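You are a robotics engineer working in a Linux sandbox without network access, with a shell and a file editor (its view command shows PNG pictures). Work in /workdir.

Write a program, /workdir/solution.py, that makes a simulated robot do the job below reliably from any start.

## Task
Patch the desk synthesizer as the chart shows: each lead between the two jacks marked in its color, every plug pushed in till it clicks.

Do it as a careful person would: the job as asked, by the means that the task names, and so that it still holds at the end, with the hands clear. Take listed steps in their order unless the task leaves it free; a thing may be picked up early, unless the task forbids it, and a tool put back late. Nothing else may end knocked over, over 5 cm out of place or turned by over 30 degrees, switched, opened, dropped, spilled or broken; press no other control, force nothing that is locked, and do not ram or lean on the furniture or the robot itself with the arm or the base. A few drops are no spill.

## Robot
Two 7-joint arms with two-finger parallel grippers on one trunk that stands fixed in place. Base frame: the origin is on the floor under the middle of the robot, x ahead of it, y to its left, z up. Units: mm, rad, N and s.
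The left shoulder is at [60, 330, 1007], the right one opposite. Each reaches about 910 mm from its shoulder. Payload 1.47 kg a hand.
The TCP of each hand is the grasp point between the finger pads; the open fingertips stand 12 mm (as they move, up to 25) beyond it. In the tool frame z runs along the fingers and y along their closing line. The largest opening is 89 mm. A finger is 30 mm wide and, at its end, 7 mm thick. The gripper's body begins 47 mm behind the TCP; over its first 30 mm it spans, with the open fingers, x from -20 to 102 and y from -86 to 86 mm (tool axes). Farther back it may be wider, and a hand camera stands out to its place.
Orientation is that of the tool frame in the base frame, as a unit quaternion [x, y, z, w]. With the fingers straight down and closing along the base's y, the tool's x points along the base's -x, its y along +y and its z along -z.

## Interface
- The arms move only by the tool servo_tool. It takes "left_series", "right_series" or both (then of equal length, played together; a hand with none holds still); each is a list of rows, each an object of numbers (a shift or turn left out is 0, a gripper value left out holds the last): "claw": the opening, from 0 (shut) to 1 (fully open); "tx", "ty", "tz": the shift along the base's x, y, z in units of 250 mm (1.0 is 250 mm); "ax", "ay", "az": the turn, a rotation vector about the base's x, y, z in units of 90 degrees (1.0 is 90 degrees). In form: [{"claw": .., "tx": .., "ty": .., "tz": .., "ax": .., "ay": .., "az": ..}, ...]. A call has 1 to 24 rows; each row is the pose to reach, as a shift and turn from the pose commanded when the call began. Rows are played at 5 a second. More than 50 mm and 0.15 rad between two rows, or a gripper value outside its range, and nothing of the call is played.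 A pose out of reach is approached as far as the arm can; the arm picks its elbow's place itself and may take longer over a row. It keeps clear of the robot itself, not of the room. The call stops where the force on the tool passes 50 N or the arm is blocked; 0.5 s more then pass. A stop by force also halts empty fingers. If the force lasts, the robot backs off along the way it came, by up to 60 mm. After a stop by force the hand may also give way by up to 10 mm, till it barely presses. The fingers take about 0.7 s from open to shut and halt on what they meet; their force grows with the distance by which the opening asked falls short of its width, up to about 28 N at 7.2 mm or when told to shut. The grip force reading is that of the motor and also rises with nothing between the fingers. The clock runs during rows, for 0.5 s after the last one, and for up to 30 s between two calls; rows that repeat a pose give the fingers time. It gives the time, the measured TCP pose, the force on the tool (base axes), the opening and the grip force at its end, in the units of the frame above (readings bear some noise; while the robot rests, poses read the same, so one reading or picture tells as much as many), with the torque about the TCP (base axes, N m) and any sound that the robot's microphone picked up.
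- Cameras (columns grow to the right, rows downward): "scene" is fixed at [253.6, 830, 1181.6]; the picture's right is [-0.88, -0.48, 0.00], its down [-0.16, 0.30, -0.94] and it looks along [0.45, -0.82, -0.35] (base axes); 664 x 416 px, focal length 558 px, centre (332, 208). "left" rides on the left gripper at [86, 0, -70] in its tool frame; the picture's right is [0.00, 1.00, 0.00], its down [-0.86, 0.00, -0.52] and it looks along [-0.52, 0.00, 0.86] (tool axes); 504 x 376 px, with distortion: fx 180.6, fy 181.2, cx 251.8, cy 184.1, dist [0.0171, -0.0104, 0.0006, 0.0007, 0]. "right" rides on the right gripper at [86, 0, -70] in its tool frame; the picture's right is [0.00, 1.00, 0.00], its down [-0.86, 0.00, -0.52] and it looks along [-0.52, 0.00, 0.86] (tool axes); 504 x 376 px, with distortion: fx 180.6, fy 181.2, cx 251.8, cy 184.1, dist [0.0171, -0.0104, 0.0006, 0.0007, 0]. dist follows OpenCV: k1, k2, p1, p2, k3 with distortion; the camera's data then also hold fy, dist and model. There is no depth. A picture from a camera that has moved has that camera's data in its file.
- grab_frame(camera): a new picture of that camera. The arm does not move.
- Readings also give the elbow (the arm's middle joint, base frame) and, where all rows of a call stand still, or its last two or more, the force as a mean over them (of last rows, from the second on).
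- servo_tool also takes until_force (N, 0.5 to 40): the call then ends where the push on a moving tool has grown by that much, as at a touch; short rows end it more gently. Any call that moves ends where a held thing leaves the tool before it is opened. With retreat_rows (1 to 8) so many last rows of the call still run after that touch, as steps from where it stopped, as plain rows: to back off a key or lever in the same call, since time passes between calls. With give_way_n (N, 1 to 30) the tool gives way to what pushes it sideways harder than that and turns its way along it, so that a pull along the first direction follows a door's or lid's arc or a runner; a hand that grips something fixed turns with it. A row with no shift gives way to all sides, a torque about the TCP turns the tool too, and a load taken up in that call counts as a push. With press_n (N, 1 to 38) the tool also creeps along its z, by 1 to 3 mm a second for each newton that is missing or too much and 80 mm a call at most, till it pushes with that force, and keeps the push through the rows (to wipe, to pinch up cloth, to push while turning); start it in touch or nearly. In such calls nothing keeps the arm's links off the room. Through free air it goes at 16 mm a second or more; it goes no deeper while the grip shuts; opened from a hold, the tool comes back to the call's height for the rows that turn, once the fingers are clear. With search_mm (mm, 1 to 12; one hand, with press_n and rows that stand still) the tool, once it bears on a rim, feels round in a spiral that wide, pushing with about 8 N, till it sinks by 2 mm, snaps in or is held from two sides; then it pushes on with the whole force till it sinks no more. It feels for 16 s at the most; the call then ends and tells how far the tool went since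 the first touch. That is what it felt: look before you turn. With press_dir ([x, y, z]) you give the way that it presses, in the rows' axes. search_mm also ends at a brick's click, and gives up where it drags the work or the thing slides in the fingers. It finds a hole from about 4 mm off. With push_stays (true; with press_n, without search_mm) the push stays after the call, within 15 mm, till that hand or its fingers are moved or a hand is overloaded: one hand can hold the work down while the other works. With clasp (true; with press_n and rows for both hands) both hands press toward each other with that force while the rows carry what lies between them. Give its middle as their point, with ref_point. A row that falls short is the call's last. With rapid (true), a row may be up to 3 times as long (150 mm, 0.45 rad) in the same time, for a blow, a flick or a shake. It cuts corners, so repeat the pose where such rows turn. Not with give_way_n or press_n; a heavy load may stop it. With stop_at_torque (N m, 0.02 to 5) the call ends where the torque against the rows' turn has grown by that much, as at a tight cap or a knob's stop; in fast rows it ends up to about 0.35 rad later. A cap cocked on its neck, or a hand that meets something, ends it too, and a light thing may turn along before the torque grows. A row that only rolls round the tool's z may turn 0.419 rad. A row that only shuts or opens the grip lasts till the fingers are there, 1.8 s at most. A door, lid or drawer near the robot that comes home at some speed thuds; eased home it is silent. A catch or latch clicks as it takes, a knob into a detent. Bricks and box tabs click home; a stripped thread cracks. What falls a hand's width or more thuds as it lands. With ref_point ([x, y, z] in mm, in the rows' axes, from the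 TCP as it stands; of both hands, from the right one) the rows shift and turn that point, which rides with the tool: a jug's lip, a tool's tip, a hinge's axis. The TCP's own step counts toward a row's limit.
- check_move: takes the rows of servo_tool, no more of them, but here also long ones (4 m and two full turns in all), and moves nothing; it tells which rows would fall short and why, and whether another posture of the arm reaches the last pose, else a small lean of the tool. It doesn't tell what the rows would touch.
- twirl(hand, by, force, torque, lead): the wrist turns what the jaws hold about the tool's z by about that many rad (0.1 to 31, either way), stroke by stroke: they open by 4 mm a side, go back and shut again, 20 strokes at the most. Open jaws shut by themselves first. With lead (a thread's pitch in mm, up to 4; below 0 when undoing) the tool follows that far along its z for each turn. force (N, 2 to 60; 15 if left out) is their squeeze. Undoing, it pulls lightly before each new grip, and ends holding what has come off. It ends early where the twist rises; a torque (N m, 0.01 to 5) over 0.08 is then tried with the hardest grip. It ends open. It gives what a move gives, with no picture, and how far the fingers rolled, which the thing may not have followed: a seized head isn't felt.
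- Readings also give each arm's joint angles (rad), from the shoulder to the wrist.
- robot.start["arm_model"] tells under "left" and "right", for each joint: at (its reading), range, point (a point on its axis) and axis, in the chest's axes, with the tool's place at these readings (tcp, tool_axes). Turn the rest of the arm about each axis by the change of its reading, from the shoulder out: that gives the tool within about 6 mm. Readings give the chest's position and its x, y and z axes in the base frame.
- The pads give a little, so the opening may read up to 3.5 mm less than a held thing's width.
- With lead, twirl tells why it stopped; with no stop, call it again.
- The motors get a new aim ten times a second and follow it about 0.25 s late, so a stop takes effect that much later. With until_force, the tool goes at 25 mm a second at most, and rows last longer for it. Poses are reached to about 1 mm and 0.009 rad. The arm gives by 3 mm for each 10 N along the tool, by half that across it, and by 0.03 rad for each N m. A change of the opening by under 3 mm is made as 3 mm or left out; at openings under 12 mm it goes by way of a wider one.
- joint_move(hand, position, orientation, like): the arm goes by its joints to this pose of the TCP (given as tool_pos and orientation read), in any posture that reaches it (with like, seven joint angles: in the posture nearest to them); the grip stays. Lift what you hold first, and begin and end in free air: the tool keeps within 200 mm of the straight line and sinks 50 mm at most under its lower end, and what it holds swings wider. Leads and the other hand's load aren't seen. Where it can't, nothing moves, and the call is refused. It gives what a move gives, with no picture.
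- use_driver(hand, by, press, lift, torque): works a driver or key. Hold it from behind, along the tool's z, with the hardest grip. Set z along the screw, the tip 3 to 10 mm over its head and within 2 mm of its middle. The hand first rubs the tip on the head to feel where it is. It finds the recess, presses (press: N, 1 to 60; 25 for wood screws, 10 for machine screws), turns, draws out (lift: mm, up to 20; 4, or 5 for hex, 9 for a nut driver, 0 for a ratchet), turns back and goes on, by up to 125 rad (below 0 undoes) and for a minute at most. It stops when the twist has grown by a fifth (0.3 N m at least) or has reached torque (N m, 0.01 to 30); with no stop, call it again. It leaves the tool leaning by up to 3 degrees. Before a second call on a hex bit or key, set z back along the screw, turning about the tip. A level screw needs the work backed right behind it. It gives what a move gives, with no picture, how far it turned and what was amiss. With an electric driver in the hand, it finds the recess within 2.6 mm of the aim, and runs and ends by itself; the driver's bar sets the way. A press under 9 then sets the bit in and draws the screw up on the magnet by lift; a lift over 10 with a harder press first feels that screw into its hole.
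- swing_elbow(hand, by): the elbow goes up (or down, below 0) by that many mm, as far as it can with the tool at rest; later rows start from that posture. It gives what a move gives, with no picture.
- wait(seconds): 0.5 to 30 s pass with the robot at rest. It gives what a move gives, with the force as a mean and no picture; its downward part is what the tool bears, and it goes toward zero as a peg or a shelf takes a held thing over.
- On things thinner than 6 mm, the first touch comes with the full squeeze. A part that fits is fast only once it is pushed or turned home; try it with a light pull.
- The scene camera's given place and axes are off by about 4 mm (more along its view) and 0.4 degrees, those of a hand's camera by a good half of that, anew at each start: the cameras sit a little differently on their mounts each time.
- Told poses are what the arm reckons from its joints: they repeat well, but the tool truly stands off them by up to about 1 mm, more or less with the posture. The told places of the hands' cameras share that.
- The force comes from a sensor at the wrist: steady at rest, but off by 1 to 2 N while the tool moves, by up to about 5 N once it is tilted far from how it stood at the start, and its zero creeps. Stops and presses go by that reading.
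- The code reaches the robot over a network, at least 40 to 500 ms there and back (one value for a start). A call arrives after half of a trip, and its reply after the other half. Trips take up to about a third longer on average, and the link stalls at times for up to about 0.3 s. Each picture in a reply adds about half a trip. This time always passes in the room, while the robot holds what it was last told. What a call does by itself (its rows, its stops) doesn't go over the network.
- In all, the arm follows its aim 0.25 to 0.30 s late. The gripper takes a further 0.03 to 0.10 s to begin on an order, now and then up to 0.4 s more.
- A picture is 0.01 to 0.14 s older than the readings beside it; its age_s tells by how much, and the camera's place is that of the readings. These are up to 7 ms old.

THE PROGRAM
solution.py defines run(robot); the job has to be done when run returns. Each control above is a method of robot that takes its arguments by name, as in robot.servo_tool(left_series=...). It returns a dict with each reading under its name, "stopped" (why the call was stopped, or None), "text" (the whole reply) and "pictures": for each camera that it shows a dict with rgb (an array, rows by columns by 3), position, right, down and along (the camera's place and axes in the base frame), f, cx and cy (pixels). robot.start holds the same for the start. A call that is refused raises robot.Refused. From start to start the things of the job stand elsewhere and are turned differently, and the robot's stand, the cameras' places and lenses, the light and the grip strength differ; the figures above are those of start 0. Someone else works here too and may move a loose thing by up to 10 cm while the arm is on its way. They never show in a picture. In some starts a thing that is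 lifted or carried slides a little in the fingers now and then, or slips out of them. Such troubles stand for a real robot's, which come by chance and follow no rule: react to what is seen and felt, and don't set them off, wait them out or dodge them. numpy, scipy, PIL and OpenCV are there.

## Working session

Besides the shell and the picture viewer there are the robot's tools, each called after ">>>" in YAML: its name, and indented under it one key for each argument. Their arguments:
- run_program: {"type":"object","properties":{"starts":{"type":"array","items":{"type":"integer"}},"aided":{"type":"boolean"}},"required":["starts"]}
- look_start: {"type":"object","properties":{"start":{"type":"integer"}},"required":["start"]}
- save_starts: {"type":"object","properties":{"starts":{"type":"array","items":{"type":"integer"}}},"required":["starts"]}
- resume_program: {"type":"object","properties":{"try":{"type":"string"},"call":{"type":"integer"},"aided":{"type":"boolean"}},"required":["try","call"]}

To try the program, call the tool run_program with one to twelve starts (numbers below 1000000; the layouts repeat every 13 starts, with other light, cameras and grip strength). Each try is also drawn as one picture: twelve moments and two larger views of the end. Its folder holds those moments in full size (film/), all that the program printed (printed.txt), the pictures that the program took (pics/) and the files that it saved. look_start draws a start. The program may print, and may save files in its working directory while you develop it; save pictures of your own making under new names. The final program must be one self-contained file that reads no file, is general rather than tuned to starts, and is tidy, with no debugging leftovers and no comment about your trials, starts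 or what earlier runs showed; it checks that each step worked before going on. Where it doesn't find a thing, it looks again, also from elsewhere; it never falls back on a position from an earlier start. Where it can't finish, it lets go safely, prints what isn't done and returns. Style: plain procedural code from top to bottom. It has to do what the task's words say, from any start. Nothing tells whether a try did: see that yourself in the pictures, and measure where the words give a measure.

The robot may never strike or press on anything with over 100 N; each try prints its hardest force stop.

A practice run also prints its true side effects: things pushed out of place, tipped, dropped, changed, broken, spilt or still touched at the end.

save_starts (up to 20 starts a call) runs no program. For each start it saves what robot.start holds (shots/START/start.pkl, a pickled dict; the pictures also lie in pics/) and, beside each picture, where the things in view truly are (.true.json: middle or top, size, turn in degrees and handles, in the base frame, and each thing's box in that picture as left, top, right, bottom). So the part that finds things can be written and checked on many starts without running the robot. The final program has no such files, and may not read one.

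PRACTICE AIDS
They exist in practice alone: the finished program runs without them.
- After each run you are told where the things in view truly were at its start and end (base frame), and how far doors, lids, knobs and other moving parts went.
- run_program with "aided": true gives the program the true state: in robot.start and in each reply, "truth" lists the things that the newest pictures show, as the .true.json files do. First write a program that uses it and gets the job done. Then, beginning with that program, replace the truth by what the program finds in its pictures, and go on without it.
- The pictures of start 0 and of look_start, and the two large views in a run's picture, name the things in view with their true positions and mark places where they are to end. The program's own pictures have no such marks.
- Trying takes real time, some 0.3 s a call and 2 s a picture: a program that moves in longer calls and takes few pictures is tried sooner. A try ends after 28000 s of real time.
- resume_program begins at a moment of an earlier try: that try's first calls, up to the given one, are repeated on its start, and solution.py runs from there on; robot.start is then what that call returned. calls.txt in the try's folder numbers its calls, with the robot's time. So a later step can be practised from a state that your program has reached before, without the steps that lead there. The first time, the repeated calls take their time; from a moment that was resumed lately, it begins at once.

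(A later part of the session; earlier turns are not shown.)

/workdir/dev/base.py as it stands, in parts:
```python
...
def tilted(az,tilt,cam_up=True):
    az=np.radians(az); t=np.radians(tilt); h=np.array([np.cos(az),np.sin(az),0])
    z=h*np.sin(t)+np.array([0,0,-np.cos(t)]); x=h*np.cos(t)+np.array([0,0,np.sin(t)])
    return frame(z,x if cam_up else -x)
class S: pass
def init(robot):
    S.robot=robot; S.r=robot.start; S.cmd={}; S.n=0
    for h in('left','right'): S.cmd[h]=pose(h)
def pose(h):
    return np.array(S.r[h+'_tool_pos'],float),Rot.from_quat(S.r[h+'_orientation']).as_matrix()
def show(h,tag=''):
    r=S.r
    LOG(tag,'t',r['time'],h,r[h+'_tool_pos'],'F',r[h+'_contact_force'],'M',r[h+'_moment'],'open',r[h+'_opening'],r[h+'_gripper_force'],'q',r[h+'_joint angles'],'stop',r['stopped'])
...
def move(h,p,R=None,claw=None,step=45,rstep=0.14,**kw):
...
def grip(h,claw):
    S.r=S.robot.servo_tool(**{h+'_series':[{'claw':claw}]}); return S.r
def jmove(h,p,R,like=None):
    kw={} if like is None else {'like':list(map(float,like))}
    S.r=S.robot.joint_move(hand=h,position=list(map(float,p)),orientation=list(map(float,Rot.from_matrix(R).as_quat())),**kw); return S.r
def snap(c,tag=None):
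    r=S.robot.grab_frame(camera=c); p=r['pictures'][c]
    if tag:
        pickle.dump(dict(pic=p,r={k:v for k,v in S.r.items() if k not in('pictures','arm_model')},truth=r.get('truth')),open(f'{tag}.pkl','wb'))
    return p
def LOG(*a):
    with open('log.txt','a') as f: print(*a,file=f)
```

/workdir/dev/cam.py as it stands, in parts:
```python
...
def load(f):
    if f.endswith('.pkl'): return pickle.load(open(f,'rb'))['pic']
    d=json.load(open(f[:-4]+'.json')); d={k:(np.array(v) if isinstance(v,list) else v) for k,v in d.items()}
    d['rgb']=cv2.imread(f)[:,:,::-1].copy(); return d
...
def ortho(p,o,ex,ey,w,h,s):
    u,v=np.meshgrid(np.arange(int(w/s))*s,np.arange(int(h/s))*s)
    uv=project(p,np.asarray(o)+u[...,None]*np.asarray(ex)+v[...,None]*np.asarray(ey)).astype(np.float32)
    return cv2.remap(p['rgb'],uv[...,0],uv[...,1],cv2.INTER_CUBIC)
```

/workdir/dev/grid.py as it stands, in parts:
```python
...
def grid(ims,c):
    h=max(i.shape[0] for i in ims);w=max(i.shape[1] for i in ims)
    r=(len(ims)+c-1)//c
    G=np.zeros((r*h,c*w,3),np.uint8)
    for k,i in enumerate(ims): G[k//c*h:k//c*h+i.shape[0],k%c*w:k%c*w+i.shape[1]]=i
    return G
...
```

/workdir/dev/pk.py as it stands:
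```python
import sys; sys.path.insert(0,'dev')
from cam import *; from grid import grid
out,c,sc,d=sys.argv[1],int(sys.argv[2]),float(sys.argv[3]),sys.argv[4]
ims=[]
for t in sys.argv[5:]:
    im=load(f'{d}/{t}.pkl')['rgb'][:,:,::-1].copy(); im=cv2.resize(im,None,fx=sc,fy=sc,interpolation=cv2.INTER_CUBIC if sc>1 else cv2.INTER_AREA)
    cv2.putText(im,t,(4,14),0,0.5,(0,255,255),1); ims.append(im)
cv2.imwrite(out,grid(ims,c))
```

>>> run_program:
  starts: [7,8,9,10,11,12]

```text
start 7: the program ran to its end; ended at 33 s after 27 calls; force stops 0; side effects: none; picture: runs/007_start7/film.png
truly, at the start (base frame, mm): red patch lead middle [744.0, 294.0, 744.0]; red plug middle [826.0, 363.0, 746.0], turned -61.0 degrees; red plug middle [844.0, 328.0, 746.0], turned -62.0 degrees; blue patch lead middle [588.0, -467.0, 743.0]; blue plug middle [687.0, -428.0, 746.0], turned -79.0 degrees; blue plug middle [695.0, -467.0, 746.0], turned -79.0 degrees; green patch lead middle [744.0, 264.0, 745.0]; green plug middle [849.0, 247.0, 746.0], turned -109.0 degrees; green plug middle [835.0, 208.0, 746.0], turned -112.0 degrees; yellow patch lead middle [619.0, -238.0, 743.0]; yellow plug middle [726.0, -234.0, 746.0], turned -98.0 degrees; yellow plug middle [720.0, -273.0, 746.0], turned -98.0 degrees; orange patch lead middle [639.0, 320.0, 743.0]; orange plug middle [709.0, 401.0, 746.0], turned -52.0 degrees; orange plug middle [734.0, 370.0, 746.0], turned -52.0 degrees; purple patch lead middle [661.0, -328.0, 743.0]
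truly, at the end (base frame, mm): red patch lead middle [744.0, 294.0, 744.0]; red plug middle [826.0, 363.0, 746.0], turned -61.0 degrees; red plug middle [844.0, 328.0, 746.0], turned -62.0 degrees; blue patch lead middle [588.0, -467.0, 743.0]; blue plug middle [687.0, -428.0, 746.0], turned -79.0 degrees; blue plug middle [695.0, -467.0, 746.0], turned -79.0 degrees; green patch lead middle [744.0, 264.0, 745.0]; green plug middle [849.0, 247.0, 746.0], turned -109.0 degrees; green plug middle [835.0, 208.0, 746.0], turned -112.0 degrees; yellow patch lead middle [619.0, -238.0, 743.0]; yellow plug middle [726.0, -234.0, 746.0], turned -98.0 degrees; yellow plug middle [720.0, -273.0, 746.0], turned -98.0 degrees; orange patch lead middle [639.0, 320.0, 743.0]; orange plug middle [709.0, 401.0, 746.0], turned -52.0 degrees; orange plug middle [734.0, 370.0, 746.0], turned -52.0 degrees; purple patch lead middle [661.0, -328.0, 743.0]

start 8: the program ran to its end; ended at 32 s after 27 calls; force stops 0; side effects: none; picture: runs/007_start8/film.png
truly, at the start (base frame, mm): red patch lead middle [768.0, 152.0, 743.0]; red plug middle [827.0, 146.0, 746.0], turned -56.0 degrees; red plug middle [849.0, 112.0, 746.0], turned -56.0 degrees; blue patch lead middle [737.0, -472.0, 744.0]; blue plug middle [840.0, -512.0, 746.0], turned -123.0 degrees; blue plug middle [804.0, -553.0, 746.0], turned -125.0 degrees; green patch lead middle [630.0, 118.0, 743.0]; green plug middle [721.0, 174.0, 746.0], turned -69.0 degrees; green plug middle [735.0, 137.0, 746.0], turned -69.0 degrees; yellow patch lead middle [644.0, -336.0, 743.0]; yellow plug middle [751.0, -330.0, 746.0], turned -97.0 degrees; yellow plug middle [746.0, -369.0, 746.0],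 turned -97.0 degrees; orange patch lead middle [756.0, 347.0, 743.0]; orange plug middle [855.0, 306.0, 746.0], turned -124.0 degrees; orange plug middle [833.0, 272.0, 746.0], turned -124.0 degrees; purple patch lead middle [706.0, -440.0, 743.0]
truly, at the end (base frame, mm): red patch lead middle [768.0, 152.0, 743.0]; red plug middle [827.0, 146.0, 746.0], turned -56.0 degrees; red plug middle [849.0, 112.0, 746.0], turned -56.0 degrees; blue patch lead middle [737.0, -472.0, 744.0]; blue plug middle [840.0, -512.0, 746.0], turned -123.0 degrees; blue plug middle [804.0, -553.0, 746.0], turned -125.0 degrees; green patch lead middle [630.0, 118.0, 743.0]; green plug middle [721.0, 174.0, 746.0], turned -69.0 degrees; green plug middle [735.0, 137.0, 746.0], turned -69.0 degrees; yellow patch lead middle [644.0, -336.0, 743.0]; yellow plug middle [751.0, -330.0, 746.0], turned -97.0 degrees; yellow plug middle [746.0, -369.0, 746.0], turned -97.0 degrees; orange patch lead middle [756.0, 347.0, 743.0]; orange plug middle [855.0, 306.0, 746.0], turned -124.0 degrees; orange plug middle [833.0, 272.0, 746.0], turned -124.0 degrees; purple patch lead middle [706.0, -440.0, 743.0]

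start 9: the program ran to its end; ended at 36 s after 27 calls; force stops 0; side effects: none; picture: runs/007_start9/film.png
truly, at the start (base frame, mm): red patch lead middle [534.0, 291.0, 743.0]; red plug middle [640.0, 287.0, 746.0], turned -103.0 degrees; red plug middle [631.0, 248.0, 746.0], turned -103.0 degrees; blue patch lead middle [734.0, -426.0, 743.0]; blue plug middle [818.0, -359.0, 746.0], turned -65.0 degrees; blue plug middle [835.0, -395.0, 746.0], turned -65.0 degrees; green patch lead middle [586.0, 145.0, 743.0]; green plug middle [677.0, 200.0, 746.0], turned -70.0 degrees; green plug middle [691.0, 162.0, 746.0], turned -70.0 degrees; yellow patch lead middle [644.0, -301.0, 743.0]; yellow plug middle [750.0, -282.0, 746.0], turned -91.0 degrees; yellow plug middle [749.0, -322.0, 746.0], turned -91.0 degrees; orange patch lead middle [757.0, 229.0, 743.0]; orange plug middle [860.0, 256.0, 746.0], turned -85.0 degrees; orange plug middle [864.0, 216.0, 746.0], turned -85.0 degrees; purple patch lead middle [586.0, -377.0, 743.0]
truly, at the end (base frame, mm): red patch lead middle [534.0, 291.0, 743.0]; red plug middle [640.0, 287.0, 746.0], turned -103.0 degrees; red plug middle [631.0, 248.0, 746.0], turned -103.0 degrees; blue patch lead middle [734.0, -426.0, 743.0]; blue plug middle [818.0, -359.0, 746.0], turned -65.0 degrees; blue plug middle [835.0, -395.0, 746.0], turned -65.0 degrees; green patch lead middle [586.0, 145.0, 743.0]; green plug middle [677.0, 200.0, 746.0], turned -70.0 degrees; green plug middle [691.0, 162.0, 746.0], turned -70.0 degrees; yellow patch lead middle [644.0, -301.0, 743.0]; yellow plug middle [750.0, -282.0, 746.0], turned -91.0 degrees; yellow plug middle [749.0, -322.0, 746.0], turned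 -91.0 degrees; orange patch lead middle [757.0, 229.0, 743.0]; orange plug middle [860.0, 256.0, 746.0], turned -85.0 degrees; orange plug middle [864.0, 216.0, 746.0], turned -85.0 degrees; purple patch lead middle [586.0, -377.0, 743.0]

start 10: the program ran to its end; ended at 35 s after 27 calls; force stops 0; side effects: none; picture: runs/007_start10/film.png
truly, at the start (base frame, mm): red patch lead middle [718.0, 298.0, 743.0]; red plug middle [813.0, 286.0, 746.0], turned -90.0 degrees; red plug middle [813.0, 246.0, 746.0], turned -90.0 degrees; blue patch lead middle [759.0, -418.0, 743.0]; blue plug middle [864.0, -396.0, 746.0], turned -89.0 degrees; blue plug middle [864.0, -436.0, 746.0], turned -89.0 degrees; green patch lead middle [604.0, 225.0, 743.0]; green plug middle [695.0, 281.0, 746.0], turned -69.0 degrees; green plug middle [709.0, 243.0, 746.0], turned -69.0 degrees; yellow patch lead middle [514.0, -236.0, 743.0]; yellow plug middle [621.0, -228.0, 746.0], turned -96.0 degrees; yellow plug middle [616.0, -268.0, 746.0], turned -96.0 degrees; orange patch lead middle [631.0, 425.0, 743.0]; orange plug middle [732.0, 460.0, 746.0], turned -82.0 degrees; orange plug middle [738.0, 421.0, 746.0], turned -82.0 degrees; purple patch lead middle [610.0, -336.0, 743.0]
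truly, at the end (base frame, mm): red patch lead middle [718.0, 298.0, 743.0]; red plug middle [813.0, 286.0, 746.0], turned -90.0 degrees; red plug middle [813.0, 246.0, 746.0], turned -90.0 degrees; blue patch lead middle [759.0, -418.0, 743.0]; blue plug middle [864.0, -396.0, 746.0], turned -89.0 degrees; blue plug middle [864.0, -436.0, 746.0], turned -89.0 degrees; green patch lead middle [604.0, 225.0, 743.0]; green plug middle [695.0, 281.0, 746.0], turned -69.0 degrees; green plug middle [709.0, 243.0, 746.0], turned -69.0 degrees; yellow patch lead middle [514.0, -236.0, 743.0]; yellow plug middle [621.0, -228.0, 746.0], turned -96.0 degrees; yellow plug middle [616.0, -268.0, 746.0], turned -96.0 degrees; orange patch lead middle [631.0, 425.0, 743.0]; orange plug middle [732.0, 460.0, 746.0], turned -82.0 degrees; orange plug middle [738.0, 421.0, 746.0], turned -82.0 degrees; purple patch lead middle [610.0, -336.0, 743.0]

start 11: the program ran to its end; ended at 35 s after 27 calls; force stops 0; side effects: none; picture: runs/007_start11/film.png
truly, at the start (base frame, mm): red patch lead middle [705.0, 251.0, 743.0]; red plug middle [811.0, 263.0, 746.0], turned -95.0 degrees; red plug middle [808.0, 223.0, 746.0], turned -95.0 degrees; blue patch lead middle [767.0, -477.0, 747.0]; blue plug middle [873.0, -489.0, 746.0], turned -109.0 degrees; blue plug middle [860.0, -527.0, 746.0], turned -109.0 degrees; green patch lead middle [650.0, 121.0, 743.0]; green plug middle [744.0, 171.0, 746.0], turned -73.0 degrees; green plug middle [755.0, 132.0, 746.0], turned -73.0 degrees; yellow patch lead middle [707.0, -413.0, 743.0]; yellow plug middle [792.0, -350.0, 746.0], turned -62.0 degrees; yellow plug middle [811.0, -385.0, 746.0],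 turned -62.0 degrees; orange patch lead middle [506.0, 299.0, 742.0]; orange plug middle [609.0, 328.0, 746.0], turned -85.0 degrees; orange plug middle [613.0, 288.0, 746.0], turned -85.0 degrees; purple patch lead middle [633.0, -496.0, 743.0]
truly, at the end (base frame, mm): red patch lead middle [705.0, 251.0, 743.0]; red plug middle [811.0, 263.0, 746.0], turned -95.0 degrees; red plug middle [808.0, 223.0, 746.0], turned -95.0 degrees; blue patch lead middle [767.0, -477.0, 747.0]; blue plug middle [873.0, -489.0, 746.0], turned -109.0 degrees; blue plug middle [860.0, -527.0, 746.0], turned -109.0 degrees; green patch lead middle [650.0, 121.0, 743.0]; green plug middle [744.0, 171.0, 746.0], turned -73.0 degrees; green plug middle [755.0, 132.0, 746.0], turned -73.0 degrees; yellow patch lead middle [707.0, -413.0, 743.0]; yellow plug middle [792.0, -350.0, 746.0], turned -62.0 degrees; yellow plug middle [811.0, -385.0, 746.0], turned -62.0 degrees; orange patch lead middle [506.0, 299.0, 742.0]; orange plug middle [609.0, 328.0, 746.0], turned -85.0 degrees; orange plug middle [613.0, 288.0, 746.0], turned -85.0 degrees; purple patch lead middle [633.0, -496.0, 743.0]

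start 12: the program ran to its end; ended at 32 s after 27 calls; force stops 0; side effects: none; picture: runs/007_start12/film.png
truly, at the start (base frame, mm): red patch lead middle [547.0, 206.0, 743.0]; red plug middle [651.0, 224.0, 746.0], turned -91.0 degrees; red plug middle [651.0, 184.0, 746.0], turned -91.0 degrees; blue patch lead middle [598.0, -449.0, 743.0]; blue plug middle [699.0, -484.0, 746.0], turned -120.0 degrees; blue plug middle [679.0, -519.0, 746.0], turned -120.0 degrees; green patch lead middle [690.0, 141.0, 743.0]; green plug middle [787.0, 185.0, 746.0], turned -77.0 degrees; green plug middle [796.0, 146.0, 746.0], turned -77.0 degrees; yellow patch lead middle [633.0, -338.0, 743.0]; yellow plug middle [740.0, -329.0, 746.0], turned -96.0 degrees; yellow plug middle [736.0, -369.0, 746.0], turned -96.0 degrees; orange patch lead middle [508.0, 355.0, 742.0]; orange plug middle [615.0, 345.0, 746.0], turned -106.0 degrees; orange plug middle [604.0, 307.0, 746.0], turned -106.0 degrees; purple patch lead middle [689.0, -512.0, 747.0]
truly, at the end (base frame, mm): red patch lead middle [547.0, 206.0, 743.0]; red plug middle [651.0, 224.0, 746.0], turned -91.0 degrees; red plug middle [651.0, 184.0, 746.0], turned -91.0 degrees; blue patch lead middle [598.0, -449.0, 743.0]; blue plug middle [699.0, -484.0, 746.0], turned -120.0 degrees; blue plug middle [679.0, -519.0, 746.0], turned -120.0 degrees; green patch lead middle [690.0, 141.0, 743.0]; green plug middle [787.0, 185.0, 746.0], turned -77.0 degrees; green plug middle [796.0, 146.0, 746.0], turned -77.0 degrees; yellow patch lead middle [633.0, -338.0, 743.0]; yellow plug middle [740.0, -329.0, 746.0], turned -96.0 degrees; yellow plug middle [736.0, -369.0, 746.0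], turned -96.0 degrees; orange patch lead middle [508.0, 355.0, 742.0]; orange plug middle [615.0, 345.0, 746.0], turned -106.0 degrees; orange plug middle [604.0, 307.0, 746.0], turned -106.0 degrees; purple patch lead middle [689.0, -512.0, 747.0]
```

```bash
cd /workdir; ls runs; mkdir -p sv; for s in 0 1 2 3 4 5 6; do ln -s ../runs/006_start$s sv/$s; done; for s in 7 8 9 10 11 12; do ln -s ../runs/007_start$s sv/$s; done
python3 - <<'EOF'
import sys; sys.path.insert(0,'dev')
from cam import *; from grid import grid
ims=[]
for s in range(13):
    o=[ortho(load(f'sv/{s}/{h}0.pkl'),[1050,y0,746],[0,-1,0],[-1,0,0],650,650,2)[:,:,::-1] for h,y0 in(('left',650),('right',0))]
    im=np.hstack(o).copy(); cv2.putText(im,str(s),(5,20),0,0.7,(0,255,255),2)
    for x in (500,600): cv2.line(im,(0,(1050-x)//2),(20,(1050-x)//2),(0,255,255),1)
    ims.append(im)
cv2.imwrite('v/a.png',grid(ims,3))
EOF
```

```text
002_start0
003_start0
004_start0
005_start0
006_start0
006_start1
006_start2
006_start3
006_start4
006_start5
006_start6
007_start10
007_start11
007_start12
007_start7
007_start8
007_start9
```

View /workdir/v/a.png

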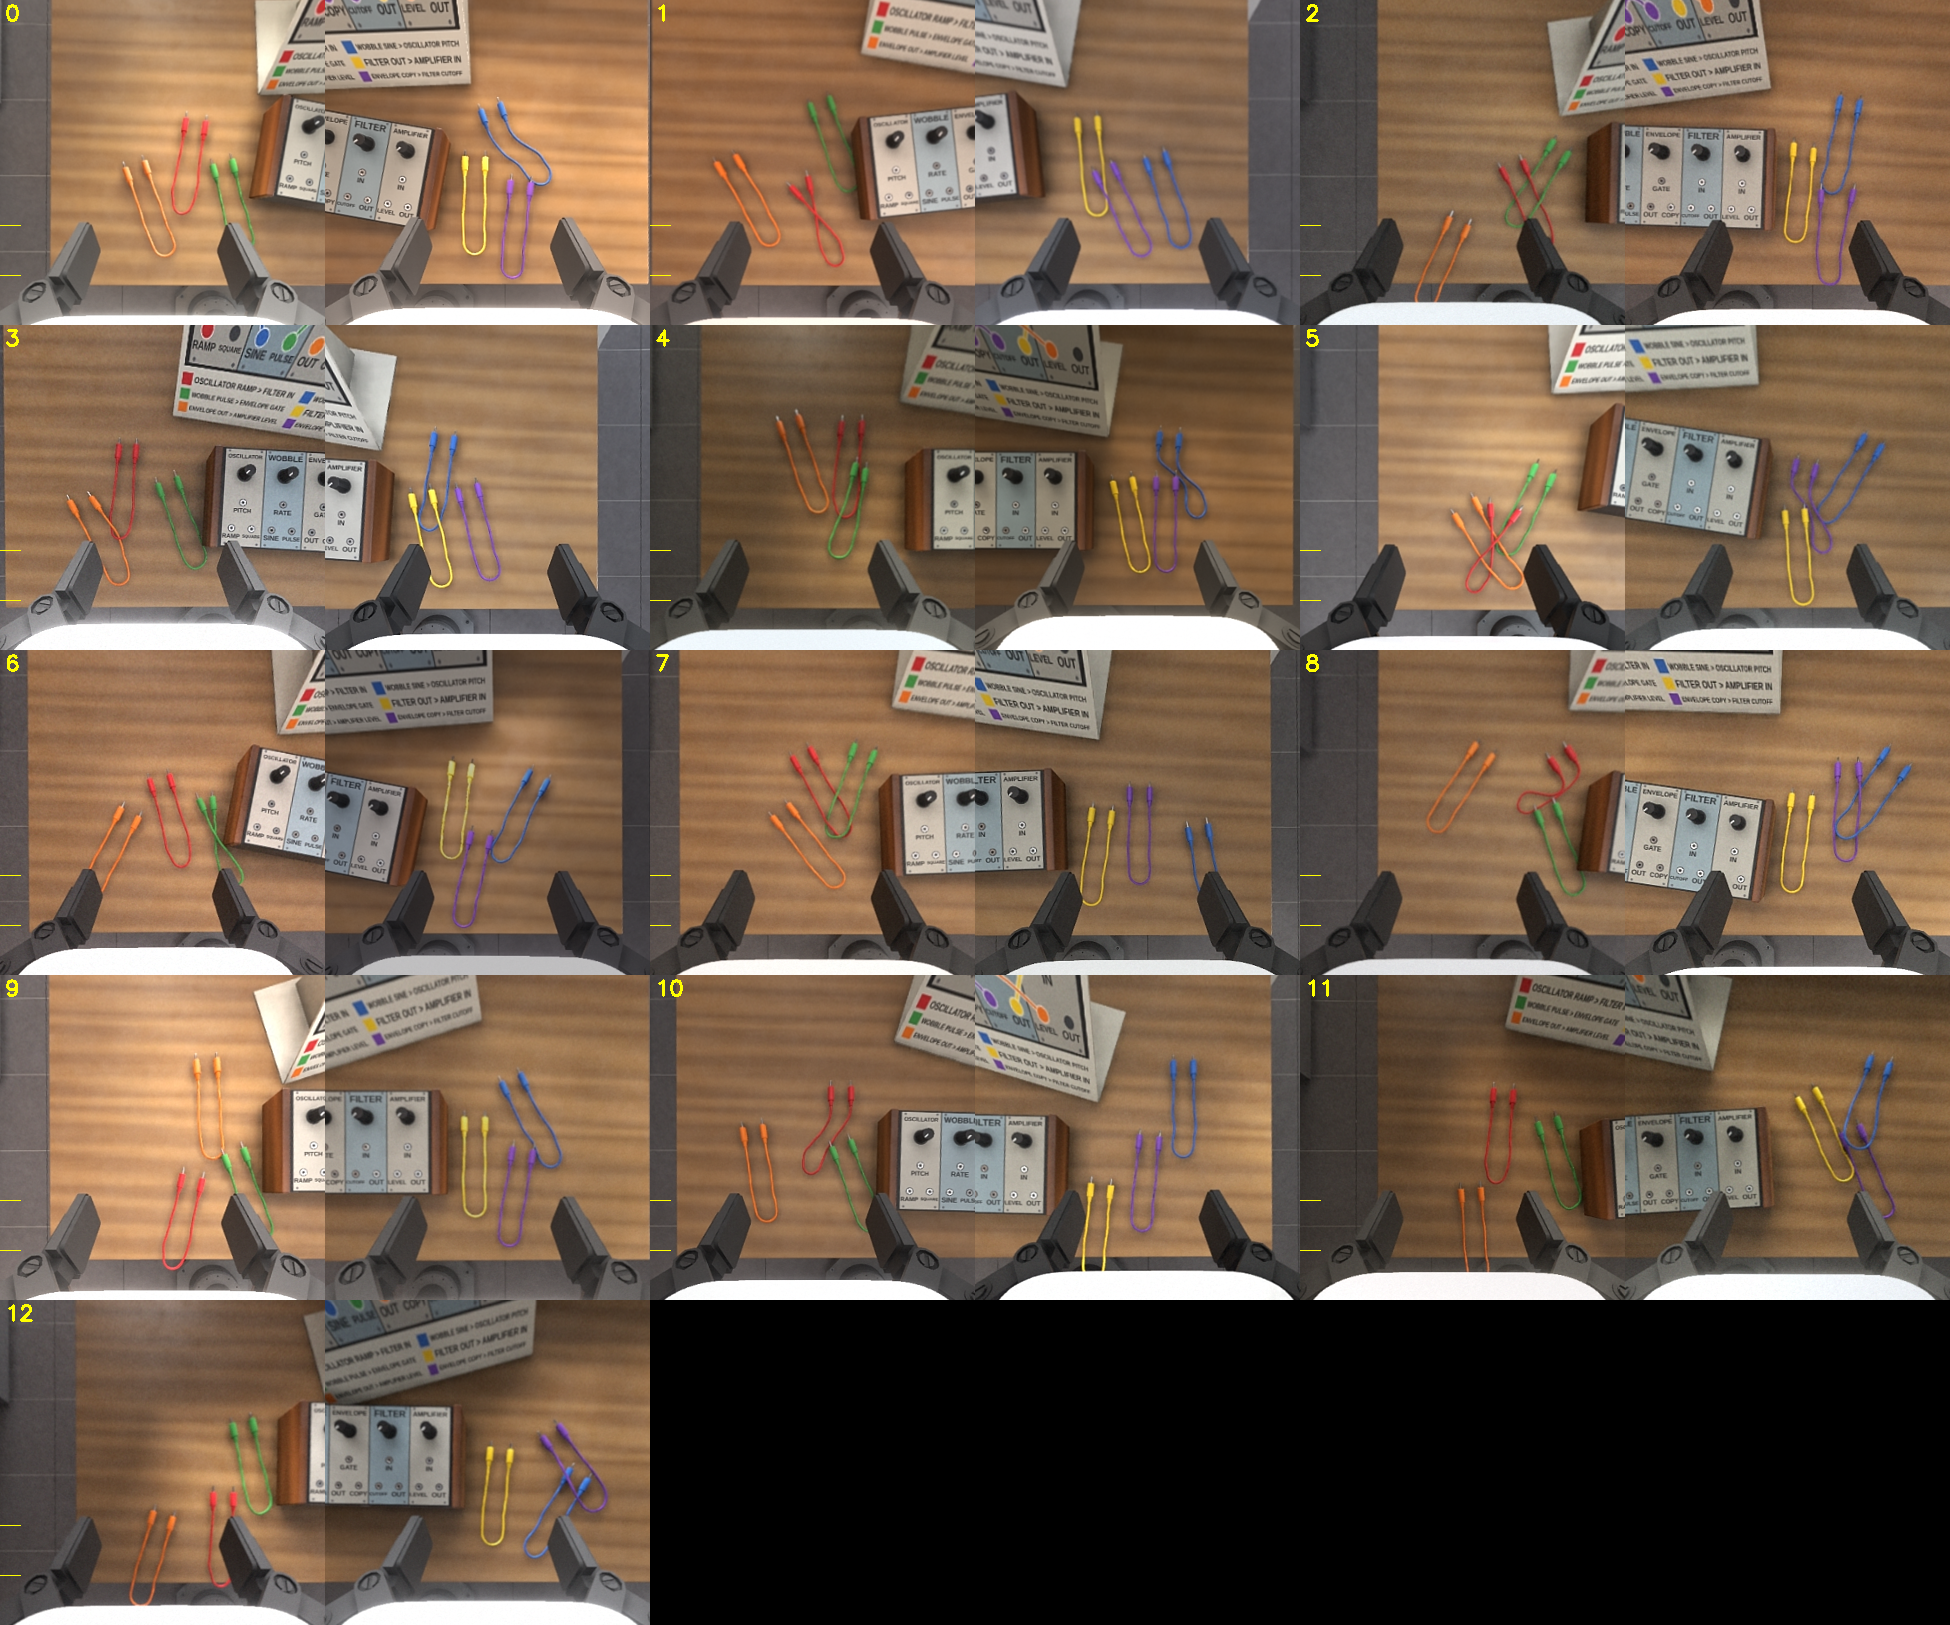

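```bash
cd /workdir; cat >> dev/base.py <<'EOF'
def snd():
    t=S.r['text']; 
    ex=[l for l in t.split('\n') if not l.startswith(('left_','right_','chest','time','left joints','right joints'))]
    if ex: LOG('     >>',ex,[k for k in S.r if not k.startswith(('left','right','chest'))])
EOF
cat dev/base.py > solution.py; cat >> solution.py <<'EOF'
def run(robot):
    init(robot)
    h='left'
    c=np.array([713,221,746.]); az=15; d=np.array([np.cos(np.radians(az)),np.sin(np.radians(az)),0])
    R=tilted(az,15,False)
    tcp=c+d*(11.5-2)+[0,0,-5.2+7.8]-R@[-15,0,25]
    jmove(h,tcp+[-30,0,120],R)
    move(h,tcp+[0,0,40],R,claw=0.33)
    move(h,tcp,R,step=10); show(h); grip(h,0); show(h); snap(h,'c0')
    p0,R0=pose(h); tip=R0.T@(c+d*25.5-p0); LOG('tip',tip)
    move(h,tcp+[-80,0,350],tilted(az,0,False),step=25)
    move(h,tcp+[-80,0,350],tilted(az+90,0,False)); show(h)
    move(h,tcp+[-80,0,350],tilted(az+170,0,False)); show(h)
    R2=tilted(-15,75)
    J=np.array([701.3,-46.5,798.])
    move(h,J+[-30,0,280]-R2@tip,R2,step=25)
    move(h,J+[0,0,12]-R2@tip,R2,step=20); show(h); snap(h,'c1')
    jmove('right',[560,-250,900],tilted(30,70)); move('right',[670,-150,850],tilted(60,70)); show('right'); snap('right','d1'); snap('scene','e1')
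    move(h,J+[0,0,2]-R2@tip,R2,step=5); show(h); snap(h,'c2'); snap('right','d2')
    S.r=robot.servo_tool(left_series=[{}]*10,press_n=20,search_mm=5,press_dir=[0,0,-1]); show(h); snd()
    snap(h,'c3'); snap('right','d3')
    S.r=robot.wait(seconds=1); show(h); snd()
    grip(h,0.24); show(h); snd(); snap('right','d4'); snap('scene','e2')
EOF
```

```text
(no output)
```

>>> run_program:
  starts: [0]

```text
start 0: the program ran to its end; ended at 39 s after 25 calls; force stops 0; side effects: none; picture: runs/008_start0/film.png
truly, at the start (base frame, mm): red patch lead middle [697.0, 275.0, 743.0]; red plug middle [804.0, 279.0, 746.0], turned -99.0 degrees; red plug middle [798.0, 239.0, 746.0], turned -99.0 degrees; blue patch lead middle [739.0, -392.0, 743.0]; blue plug middle [829.0, -352.0, 746.0], turned -70.0 degrees; green patch lead middle [617.0, 174.0, 743.0]; green plug middle [713.0, 221.0, 746.0], turned -75.0 degrees; green plug middle [723.0, 182.0, 746.0], turned -75.0 degrees; yellow patch lead middle [617.0, -297.0, 743.0]; yellow plug middle [722.0, -319.0, 746.0], turned -91.0 degrees; orange patch lead middle [613.0, 339.0, 743.0]; orange plug middle [705.0, 393.0, 746.0], turned -70.0 degrees; orange plug middle [719.0, 356.0, 746.0], turned -70.0 degrees; purple patch lead middle [570.0, -378.0, 743.0]; purple plug middle [677.0, -369.0, 746.0], turned -96.0 degrees; purple plug middle [673.0, -409.0, 746.0], turned -96.0 degrees
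truly, at the end (base frame, mm): red patch lead middle [697.0, 275.0, 743.0]; red plug middle [804.0, 279.0, 746.0], turned -99.0 degrees; red plug middle [798.0, 239.0, 746.0], turned -99.0 degrees; blue patch lead middle [739.0, -392.0, 743.0]; blue plug middle [816.0, -314.0, 746.0], turned -70.0 degrees; green patch lead middle [777.0, -67.0, 828.0]; green plug middle [702.0, -49.0, 812.0], turned 75.0 degrees; green plug middle [712.0, -3.0, 802.0], turned 69.0 degrees; yellow plug middle [722.0, -319.0, 746.0], turned -91.0 degrees; orange patch lead middle [613.0, 339.0, 743.0]; orange plug middle [705.0, 393.0, 746.0], turned -70.0 degrees; orange plug middle [719.0, 356.0, 746.0], turned -70.0 degrees; purple plug middle [677.0, -369.0, 746.0], turned -96.0 degrees; purple plug middle [673.0, -409.0, 746.0], turned -96.0 degrees; desk synthesizer middle [710.0, -50.0, 769.0], turned -100.0 degrees; envelope knob middle [750.0, -57.0, 806.0], turned to 0.0 degrees (shut 0.0, open 270.0)
truly, parts that move: oscillator knob turns from 0 (shut) to 270 (open) degrees: 0 at the start, 0 to 0 on the way, 0 at the end; envelope knob turns from 0 (shut) to 270 (open) degrees: 0 at the start, 0 to 0 on the way, 0 at the end
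```

```bash
cd /workdir; D=$(ls -d runs/*/ | tail -1); cat $D/log.txt; cat $D/calls.txt | tail -12; python3 dev/pk.py v/a.png 3 1.2 $D c1 c2 c3 d2 d3 d4
```

```text
 t 5.1 left [702.2, 218.1, 768.5] F [0.1, 0.0, 0.1] M [0.0, 0.03, 0.01] open 28.7 0.0 q [0.133, 0.724, 0.068, 1.677, -0.321, 0.524, -2.447] stop None
 t 6.4 left [702.0, 218.1, 768.2] F [0.1, 0.1, 0.1] M [-0.02, 0.01, 0.0] open 11.9 27.6 q [0.133, 0.724, 0.068, 1.677, -0.321, 0.524, -2.447] stop None
tip [-29.7571486    0.08828078  31.09932538]
 t 13.2 left [622.3, 217.0, 1120.7] F [0.1, 0.0, -0.6] M [0.01, 0.02, -0.01] open 11.9 27.5 q [0.176, 0.414, 0.038, 1.051, -0.023, 1.681, -1.094] stop None
 t 15.9 left [621.7, 218.9, 1119.3] F [0.0, 0.1, -0.5] M [-0.01, 0.02, 0.0] open 11.9 27.6 q [0.339, 0.403, -0.209, 1.082, 0.075, 1.66, 0.236] stop None
 t 22.2 left [679.5, -41.6, 846.6] F [0.2, -0.3, -0.1] M [0.0, 0.11, 0.03] open 11.9 27.4 q [0.702, 0.707, -0.105, 1.751, -2.585, 0.661, 2.854] stop None
 t 27.9 right [670.1, -148.8, 849.0] F [-0.6, 1.1, 0.1] M [-0.07, -0.03, -0.15] open 88.9 0.0 q [-0.841, 1.688, 1.623, 1.506, 2.208, -0.546, 2.325] stop None
 t 29.1 left [679.8, -40.7, 836.6] F [0.0, -0.3, 0.0] M [-0.01, 0.11, 0.04] open 11.9 27.8 q [0.696, 0.728, -0.098, 1.747, -2.594, 0.677, 2.864] stop None
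 t 36.0 left [679.0, -41.9, 820.1] F [-0.2, -0.6, 1.2] M [-0.01, 0.21, 0.03] open 11.9 27.9 q [0.709, 0.798, -0.08, 1.78, -2.651, 0.901, 2.939] stop stopped in row 10 (left hand): it sank and bears again, or is held from two sides; the commanded pose is now the measured one
     >> ['the left tool went since the first touch: [-2.5, 0.6, -8.6]', 'stopped in row 10 (left hand): it sank and bears again, or is held from two sides; the commanded pose is now the measured one'] ['stopped', 'text', 'time', 'the left tool went since the first touch', 'stopped in row 10 (left hand)', 'pictures']
 t 37.9 left [679.0, -42.0, 820.1] F [0.5, -0.4, 0.8] M [0.0, 0.24, 0.03] open 11.9 28.3 q [0.709, 0.798, -0.08, 1.78, -2.651, 0.899, 2.937] stop None
 t 38.9 left [678.9, -41.9, 820.0] F [0.3, -0.1, 0.2] M [-0.02, 0.13, 0.02] open 20.6 0.1 q [0.709, 0.798, -0.08, 1.78, -2.651, 0.899, 2.937] stop None
14 27.9 s grab_frame
15 28.1 s grab_frame
16 29.1 s servo_tool
17 29.2 s grab_frame
18 29.4 s grab_frame
19 36.0 s servo_tool
20 36.1 s grab_frame
21 36.2 s grab_frame
22 37.9 s wait
23 38.9 s servo_tool
24 39.0 s grab_frame
25 39.1 s grab_frame
```

View /workdir/v/a.png

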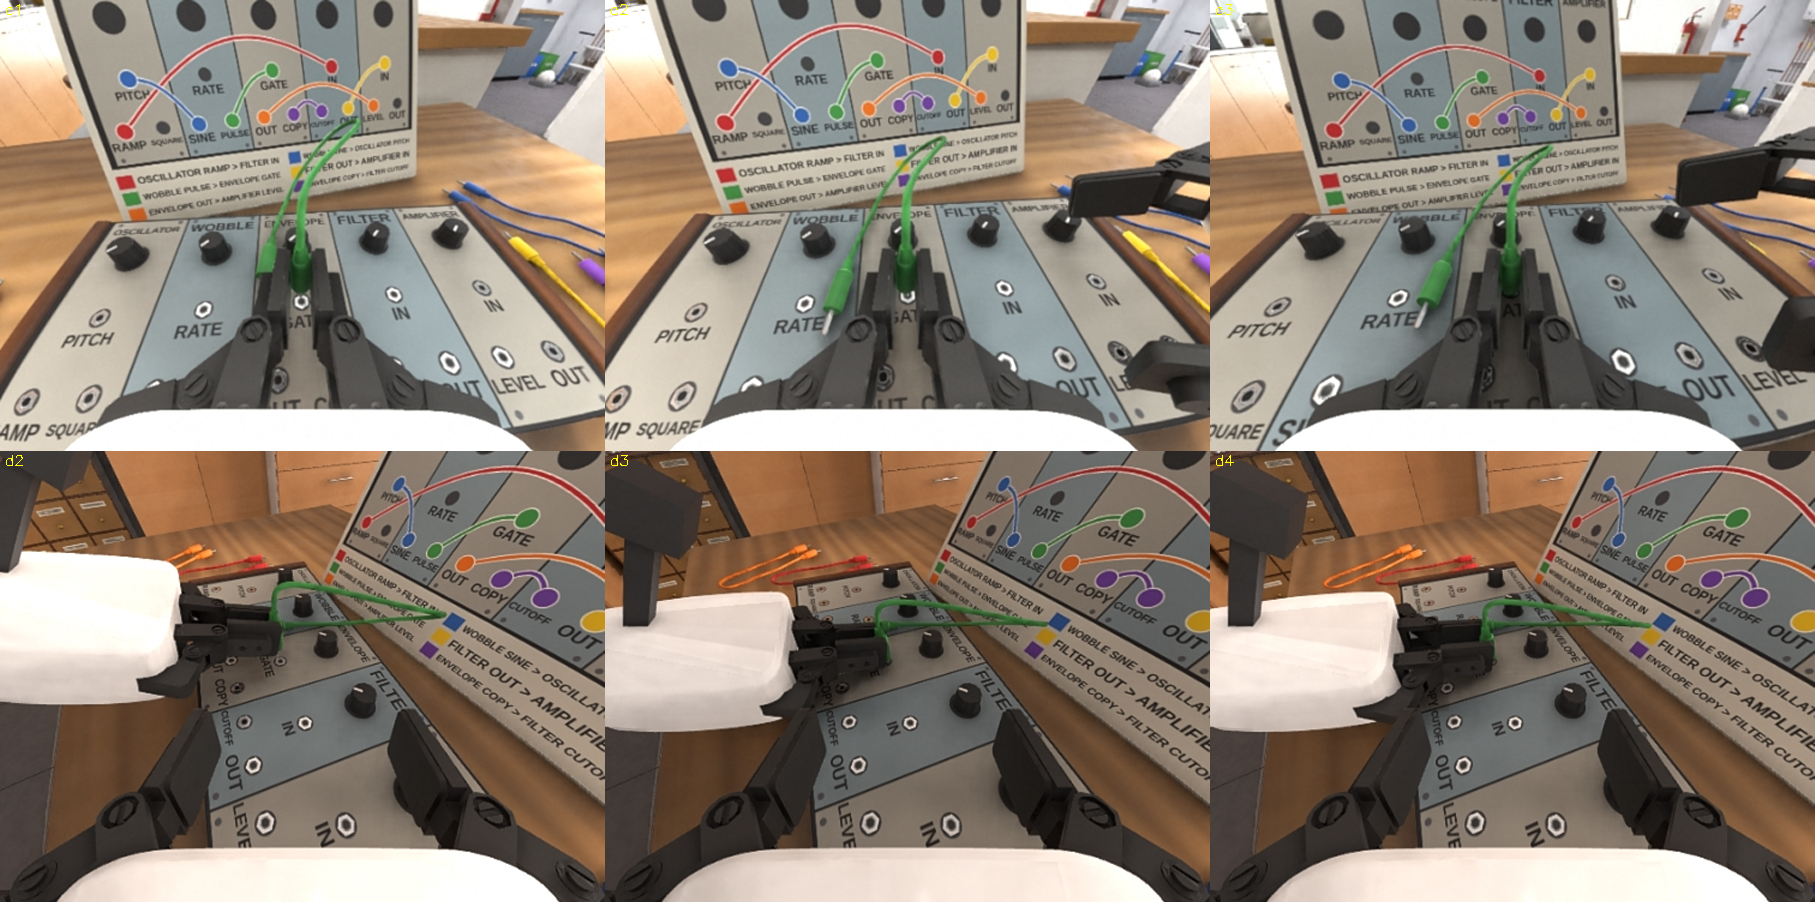

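```bash
cd /workdir; cat dev/base.py > solution.py; cat >> solution.py <<'EOF'
def run(robot):
    init(robot)
    h='left'
    def tr():
        t=robot.grab_frame(camera='right').get('truth',[])
        LOG('    ',[(x['centre'],x.get('tilt'),x.get('foot_top_z')) for x in t if x['name']=='green plug'])
    show(h); tr()
    for k in range(12):
        S.r=robot.servo_tool(left_series=[{'tz':-1/250}]*3); show(h); snd(); tr()
        if S.r[h+'_contact_force'][2]>35: break
    snap(h,'c3'); snap('right','d3')
    for k in range(10):
        S.r=robot.servo_tool(left_series=[{'tz':2/250}]*3); show(h); snd(); tr()
EOF
```

```text
(no output)
```

>>> resume_program:
  try: "runs/008_start0"
  call: 22
  aided: true

```text
start 0: the program ran to its end; ended at 68 s after 47 calls; force stops 0; side effects: sy green lead a is still touched; picture: runs/009_start0/film.png
truly, at the start (base frame, mm): red patch lead middle [697.0, 275.0, 743.0]; red plug middle [804.0, 279.0, 746.0], turned -99.0 degrees; red plug middle [798.0, 239.0, 746.0], turned -99.0 degrees; blue patch lead middle [739.0, -392.0, 743.0]; blue plug middle [829.0, -352.0, 746.0], turned -70.0 degrees; green patch lead middle [617.0, 174.0, 743.0]; green plug middle [713.0, 221.0, 746.0], turned -75.0 degrees; green plug middle [723.0, 182.0, 746.0], turned -75.0 degrees; yellow patch lead middle [617.0, -297.0, 743.0]; yellow plug middle [722.0, -319.0, 746.0], turned -91.0 degrees; orange patch lead middle [613.0, 339.0, 743.0]; orange plug middle [705.0, 393.0, 746.0], turned -70.0 degrees; orange plug middle [719.0, 356.0, 746.0], turned -70.0 degrees; purple patch lead middle [570.0, -378.0, 743.0]; purple plug middle [677.0, -369.0, 746.0], turned -96.0 degrees; purple plug middle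 [673.0, -409.0, 746.0], turned -96.0 degrees
truly, at the end (base frame, mm): red patch lead middle [697.0, 275.0, 743.0]; red plug middle [804.0, 279.0, 746.0], turned -99.0 degrees; red plug middle [798.0, 239.0, 746.0], turned -99.0 degrees; blue patch lead middle [739.0, -392.0, 743.0]; blue plug middle [816.0, -314.0, 746.0], turned -70.0 degrees; green patch lead middle [777.0, -66.0, 833.0]; green plug middle [701.0, -49.0, 820.0], turned 75.0 degrees; green plug middle [711.0, -2.0, 802.0], turned 69.0 degrees; orange patch lead middle [613.0, 339.0, 743.0]; orange plug middle [705.0, 393.0, 746.0], turned -70.0 degrees; orange plug middle [719.0, 356.0, 746.0], turned -70.0 degrees; purple plug middle [677.0, -369.0, 746.0], turned -96.0 degrees; purple plug middle [673.0, -409.0, 746.0], turned -96.0 degrees; desk synthesizer middle [710.0, -50.0, 769.0], turned -100.0 degrees; envelope knob middle [750.0, -57.0, 806.0], turned to 0.0 degrees (shut 0.0, open 270.0); amplifier knob middle [726.0, -191.0, 806.0], turned to 0.0 degrees (shut 0.0, open 270.0)
truly, parts that move: envelope knob turns from 0 (shut) to 270 (open) degrees: 0 at the start, 0 to 0 on the way, 0 at the end; amplifier knob turns from 0 (shut) to 270 (open) degrees: 0 at the start, 0 to 0 on the way, 0 at the end
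```

```bash
cd /workdir; D=$(ls -d runs/*/ | tail -1); echo $D; cut -c1-220 $D/log.txt | sed 's/ q \[.*\] stop/ stop/'
```

```text
runs/009_start0/
 t 37.9 left [678.9, -42.0, 819.9] F [0.5, -0.4, 0.8] M [0.0, 0.24, 0.03] open 11.9 28.0 stop None
     [([701.0, -48.0, 812.0], 3, [786.0, 838.0]), ([713.0, -4.0, 802.0], 90, [794.0, 810.0])]
 t 39.2 left [678.9, -42.0, 819.9] F [-0.3, 0.0, 2.8] M [0.01, 0.25, 0.04] open 11.9 27.8 stop None
     [([701.0, -48.0, 812.0], 3, [786.0, 838.0]), ([713.0, -4.0, 802.0], 90, [794.0, 810.0])]
 t 40.6 left [678.9, -42.0, 819.9] F [-1.1, 0.5, 4.1] M [0.01, 0.23, 0.05] open 11.9 28.2 stop None
     [([701.0, -48.0, 812.0], 3, [786.0, 838.0]), ([713.0, -4.0, 802.0], 90, [794.0, 810.0])]
 t 42.0 left [678.9, -42.0, 819.9] F [-1.9, 1.0, 5.3] M [0.02, 0.23, 0.05] open 11.9 27.7 stop None
     [([701.0, -48.0, 812.0], 3, [786.0, 838.0]), ([713.0, -4.0, 802.0], 90, [794.0, 810.0])]
 t 43.3 left [678.8, -42.0, 819.8] F [-2.6, 1.4, 6.7] M [0.03, 0.23, 0.05] open 11.9 28.2 stop None
     [([701.0, -48.0, 812.0], 3, [786.0, 838.0]), ([713.0, -4.0, 802.0], 90, [794.0, 810.0])]
 t 44.7 left [678.8, -42.0, 819.8] F [-3.4, 1.9, 7.9] M [0.02, 0.2, 0.05] open 11.9 28.0 stop None
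     [([701.0, -48.0, 812.0], 3, [786.0, 838.0]), ([713.0, -4.0, 802.0], 90, [794.0, 810.0])]
 t 46.0 left [678.8, -42.0, 819.7] F [-4.3, 2.4, 9.2] M [0.02, 0.18, 0.06] open 11.9 27.7 stop None
     [([701.0, -48.0, 812.0], 3, [786.0, 838.0]), ([713.0, -4.0, 802.0], 90, [794.0, 810.0])]
 t 47.4 left [678.8, -42.0, 819.7] F [-5.1, 2.8, 10.5] M [0.02, 0.17, 0.05] open 11.9 27.8 stop None
     [([701.0, -48.0, 812.0], 3, [786.0, 838.0]), ([713.0, -4.0, 802.0], 90, [794.0, 810.0])]
 t 48.8 left [678.8, -42.0, 819.6] F [-5.8, 3.1, 11.7] M [0.02, 0.15, 0.07] open 11.9 27.7 stop None
     [([701.0, -48.0, 812.0], 3, [786.0, 838.0]), ([713.0, -4.0, 802.0], 90, [794.0, 810.0])]
 t 50.2 left [678.9, -42.0, 819.6] F [-6.5, 3.6, 12.9] M [0.02, 0.13, 0.07] open 11.9 27.5 stop None
     [([701.0, -48.0, 812.0], 3, [786.0, 838.0]), ([713.0, -4.0, 802.0], 90, [794.0, 810.0])]
 t 51.5 left [678.9, -42.1, 819.5] F [-7.3, 4.0, 14.2] M [0.03, 0.1, 0.08] open 11.9 28.5 stop None
     [([701.0, -48.0, 812.0], 3, [786.0, 838.0]), ([713.0, -4.0, 802.0], 90, [794.0, 810.0])]
 t 52.9 left [679.0, -42.1, 819.4] F [-8.2, 4.4, 15.3] M [0.03, 0.06, 0.08] open 11.9 27.8 stop None
     [([701.0, -49.0, 812.0], 3, [786.0, 838.0]), ([713.0, -4.0, 802.0], 90, [794.0, 810.0])]
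 t 54.2 left [679.1, -42.1, 819.4] F [-8.9, 5.0, 16.8] M [0.04, 0.05, 0.08] open 11.9 27.9 stop None
     [([701.0, -49.0, 812.0], 3, [786.0, 838.0]), ([711.0, -2.0, 802.0], 90, [794.0, 810.0])]
 t 55.9 left [679.2, -42.1, 819.4] F [-7.5, 4.1, 14.2] M [0.04, 0.06, 0.09] open 11.9 27.3 stop None
     [([702.0, -49.0, 812.0], 3, [786.0, 838.0]), ([711.0, -2.0, 802.0], 90, [794.0, 810.0])]
 t 57.2 left [679.3, -42.1, 819.5] F [-5.8, 3.3, 11.5] M [0.03, 0.07, 0.07] open 11.9 27.7 stop None
     [([702.0, -49.0, 812.0], 3, [786.0, 838.0]), ([711.0, -2.0, 802.0], 90, [794.0, 810.0])]
 t 58.6 left [679.4, -42.1, 819.6] F [-4.2, 2.4, 8.9] M [0.02, 0.07, 0.06] open 11.9 27.6 stop None
     [([702.0, -49.0, 812.0], 2, [786.0, 838.0]), ([711.0, -2.0, 802.0], 90, [794.0, 810.0])]
 t 59.9 left [679.4, -42.2, 819.6] F [-2.4, 1.4, 6.4] M [0.01, 0.08, 0.06] open 11.9 28.5 stop None
     [([702.0, -49.0, 812.0], 2, [786.0, 838.0]), ([711.0, -2.0, 802.0], 90, [794.0, 810.0])]
 t 61.3 left [679.7, -42.1, 819.7] F [-0.9, 0.6, 3.7] M [0.0, 0.08, 0.05] open 11.9 27.9 stop None
     [([702.0, -49.0, 812.0], 2, [786.0, 838.0]), ([711.0, -2.0, 802.0], 90, [794.0, 810.0])]
 t 62.6 left [679.8, -42.1, 819.8] F [0.6, -0.2, 1.0] M [-0.02, 0.11, 0.04] open 11.9 28.0 stop None
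     [([702.0, -49.0, 812.0], 2, [786.0, 838.0]), ([711.0, -2.0, 802.0], 90, [794.0, 810.0])]
 t 64.0 left [679.9, -42.1, 819.9] F [3.3, -1.2, -4.8] M [-0.01, 0.16, 0.02] open 11.9 28.0 stop None
     [([702.0, -49.0, 812.0], 1, [786.0, 838.0]), ([711.0, -2.0, 802.0], 90, [794.0, 810.0])]
 t 65.4 left [680.0, -42.0, 820.1] F [6.1, -3.1, -8.1] M [-0.05, 0.14, -0.01] open 11.9 28.5 stop None
     [([702.0, -49.0, 812.0], 1, [787.0, 838.0]), ([711.0, -2.0, 802.0], 90, [794.0, 810.0])]
 t 66.8 left [679.6, -42.1, 823.9] F [4.1, -2.0, -5.3] M [-0.04, 0.12, -0.03] open 11.9 27.9 stop None
     [([702.0, -49.0, 816.0], 2, [790.0, 842.0]), ([711.0, -2.0, 802.0], 90, [794.0, 810.0])]
 t 68.1 left [679.1, -42.2, 828.1] F [0.0, -0.2, -0.1] M [-0.02, 0.1, 0.03] open 11.9 27.5 stop None
     [([701.0, -49.0, 820.0], 2, [795.0, 846.0]), ([711.0, -2.0, 802.0], 90, [794.0, 810.0])]
```

```bash
cd /workdir; cat dev/base.py > solution.py; cat >> solution.py <<'EOF'
def run(robot):
    init(robot)
    h='left'
    def tr():
        t=robot.grab_frame(camera='right').get('truth',[])
        return [(x['centre'],x.get('tilt'),x.get('foot_top_z')) for x in t if x['name']=='green plug'][:1]
    for k in range(22):
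        S.r=robot.servo_tool(left_series=[{'tz':-2/250}]*2); r=S.r; LOG(r['left_tool_pos'],r['left_contact_force'],r['left_orientation'],tr()); snd()
        if S.r[h+'_contact_force'][2]>30: break
    snap(h,'c3'); snap('right','d3')
    LOG([x for x in robot.grab_frame(camera='right')['truth'] if 'synth' in x['name'] or 'knob' in x['name'] or 'jack' in x['name'] or 'chart' in x['name']])
EOF
```

```text
(no output)
```

>>> resume_program:
  try: "runs/009_start0"
  call: 69
  aided: true

```text
start 0: the program ran to its end; ended at 92 s after 43 calls; force stops 0; side effects: sy green lead a is still touched; picture: runs/010_start0/film.png
truly, at the start (base frame, mm): red patch lead middle [697.0, 275.0, 743.0]; red plug middle [804.0, 279.0, 746.0], turned -99.0 degrees; red plug middle [798.0, 239.0, 746.0], turned -99.0 degrees; blue patch lead middle [739.0, -392.0, 743.0]; blue plug middle [829.0, -352.0, 746.0], turned -70.0 degrees; green patch lead middle [617.0, 174.0, 743.0]; green plug middle [713.0, 221.0, 746.0], turned -75.0 degrees; green plug middle [723.0, 182.0, 746.0], turned -75.0 degrees; yellow patch lead middle [617.0, -297.0, 743.0]; yellow plug middle [722.0, -319.0, 746.0], turned -91.0 degrees; orange patch lead middle [613.0, 339.0, 743.0]; orange plug middle [705.0, 393.0, 746.0], turned -70.0 degrees; orange plug middle [719.0, 356.0, 746.0], turned -70.0 degrees; purple patch lead middle [570.0, -378.0, 743.0]; purple plug middle [677.0, -369.0, 746.0], turned -96.0 degrees; purple plug middle [673.0, -409.0, 746.0], turned -96.0 degrees
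truly, at the end (base frame, mm): red patch lead middle [697.0, 275.0, 743.0]; red plug middle [804.0, 279.0, 746.0], turned -99.0 degrees; red plug middle [798.0, 239.0, 746.0], turned -99.0 degrees; blue patch lead middle [739.0, -392.0, 743.0]; blue plug middle [816.0, -314.0, 746.0], turned -70.0 degrees; blue plug middle [829.0, -352.0, 746.0], turned -70.0 degrees; green patch lead middle [778.0, -67.0, 824.0]; green plug middle [703.0, -49.0, 808.0], turned 75.0 degrees; green plug middle [711.0, -2.0, 802.0], turned 69.0 degrees; orange patch lead middle [613.0, 339.0, 743.0]; orange plug middle [705.0, 393.0, 746.0], turned -70.0 degrees; orange plug middle [719.0, 356.0, 746.0], turned -70.0 degrees; purple plug middle [677.0, -369.0, 746.0], turned -96.0 degrees; purple plug middle [673.0, -409.0, 746.0], turned -96.0 degrees; desk synthesizer middle [710.0, -50.0, 769.0], turned -100.0 degrees; envelope knob middle [750.0, -57.0, 806.0], turned to 0.0 degrees (shut 0.0, open 270.0)
truly, parts that move: envelope knob turns from 0 (shut) to 270 (open) degrees: 0 at the start, 0 to 0 on the way, 0 at the end
```

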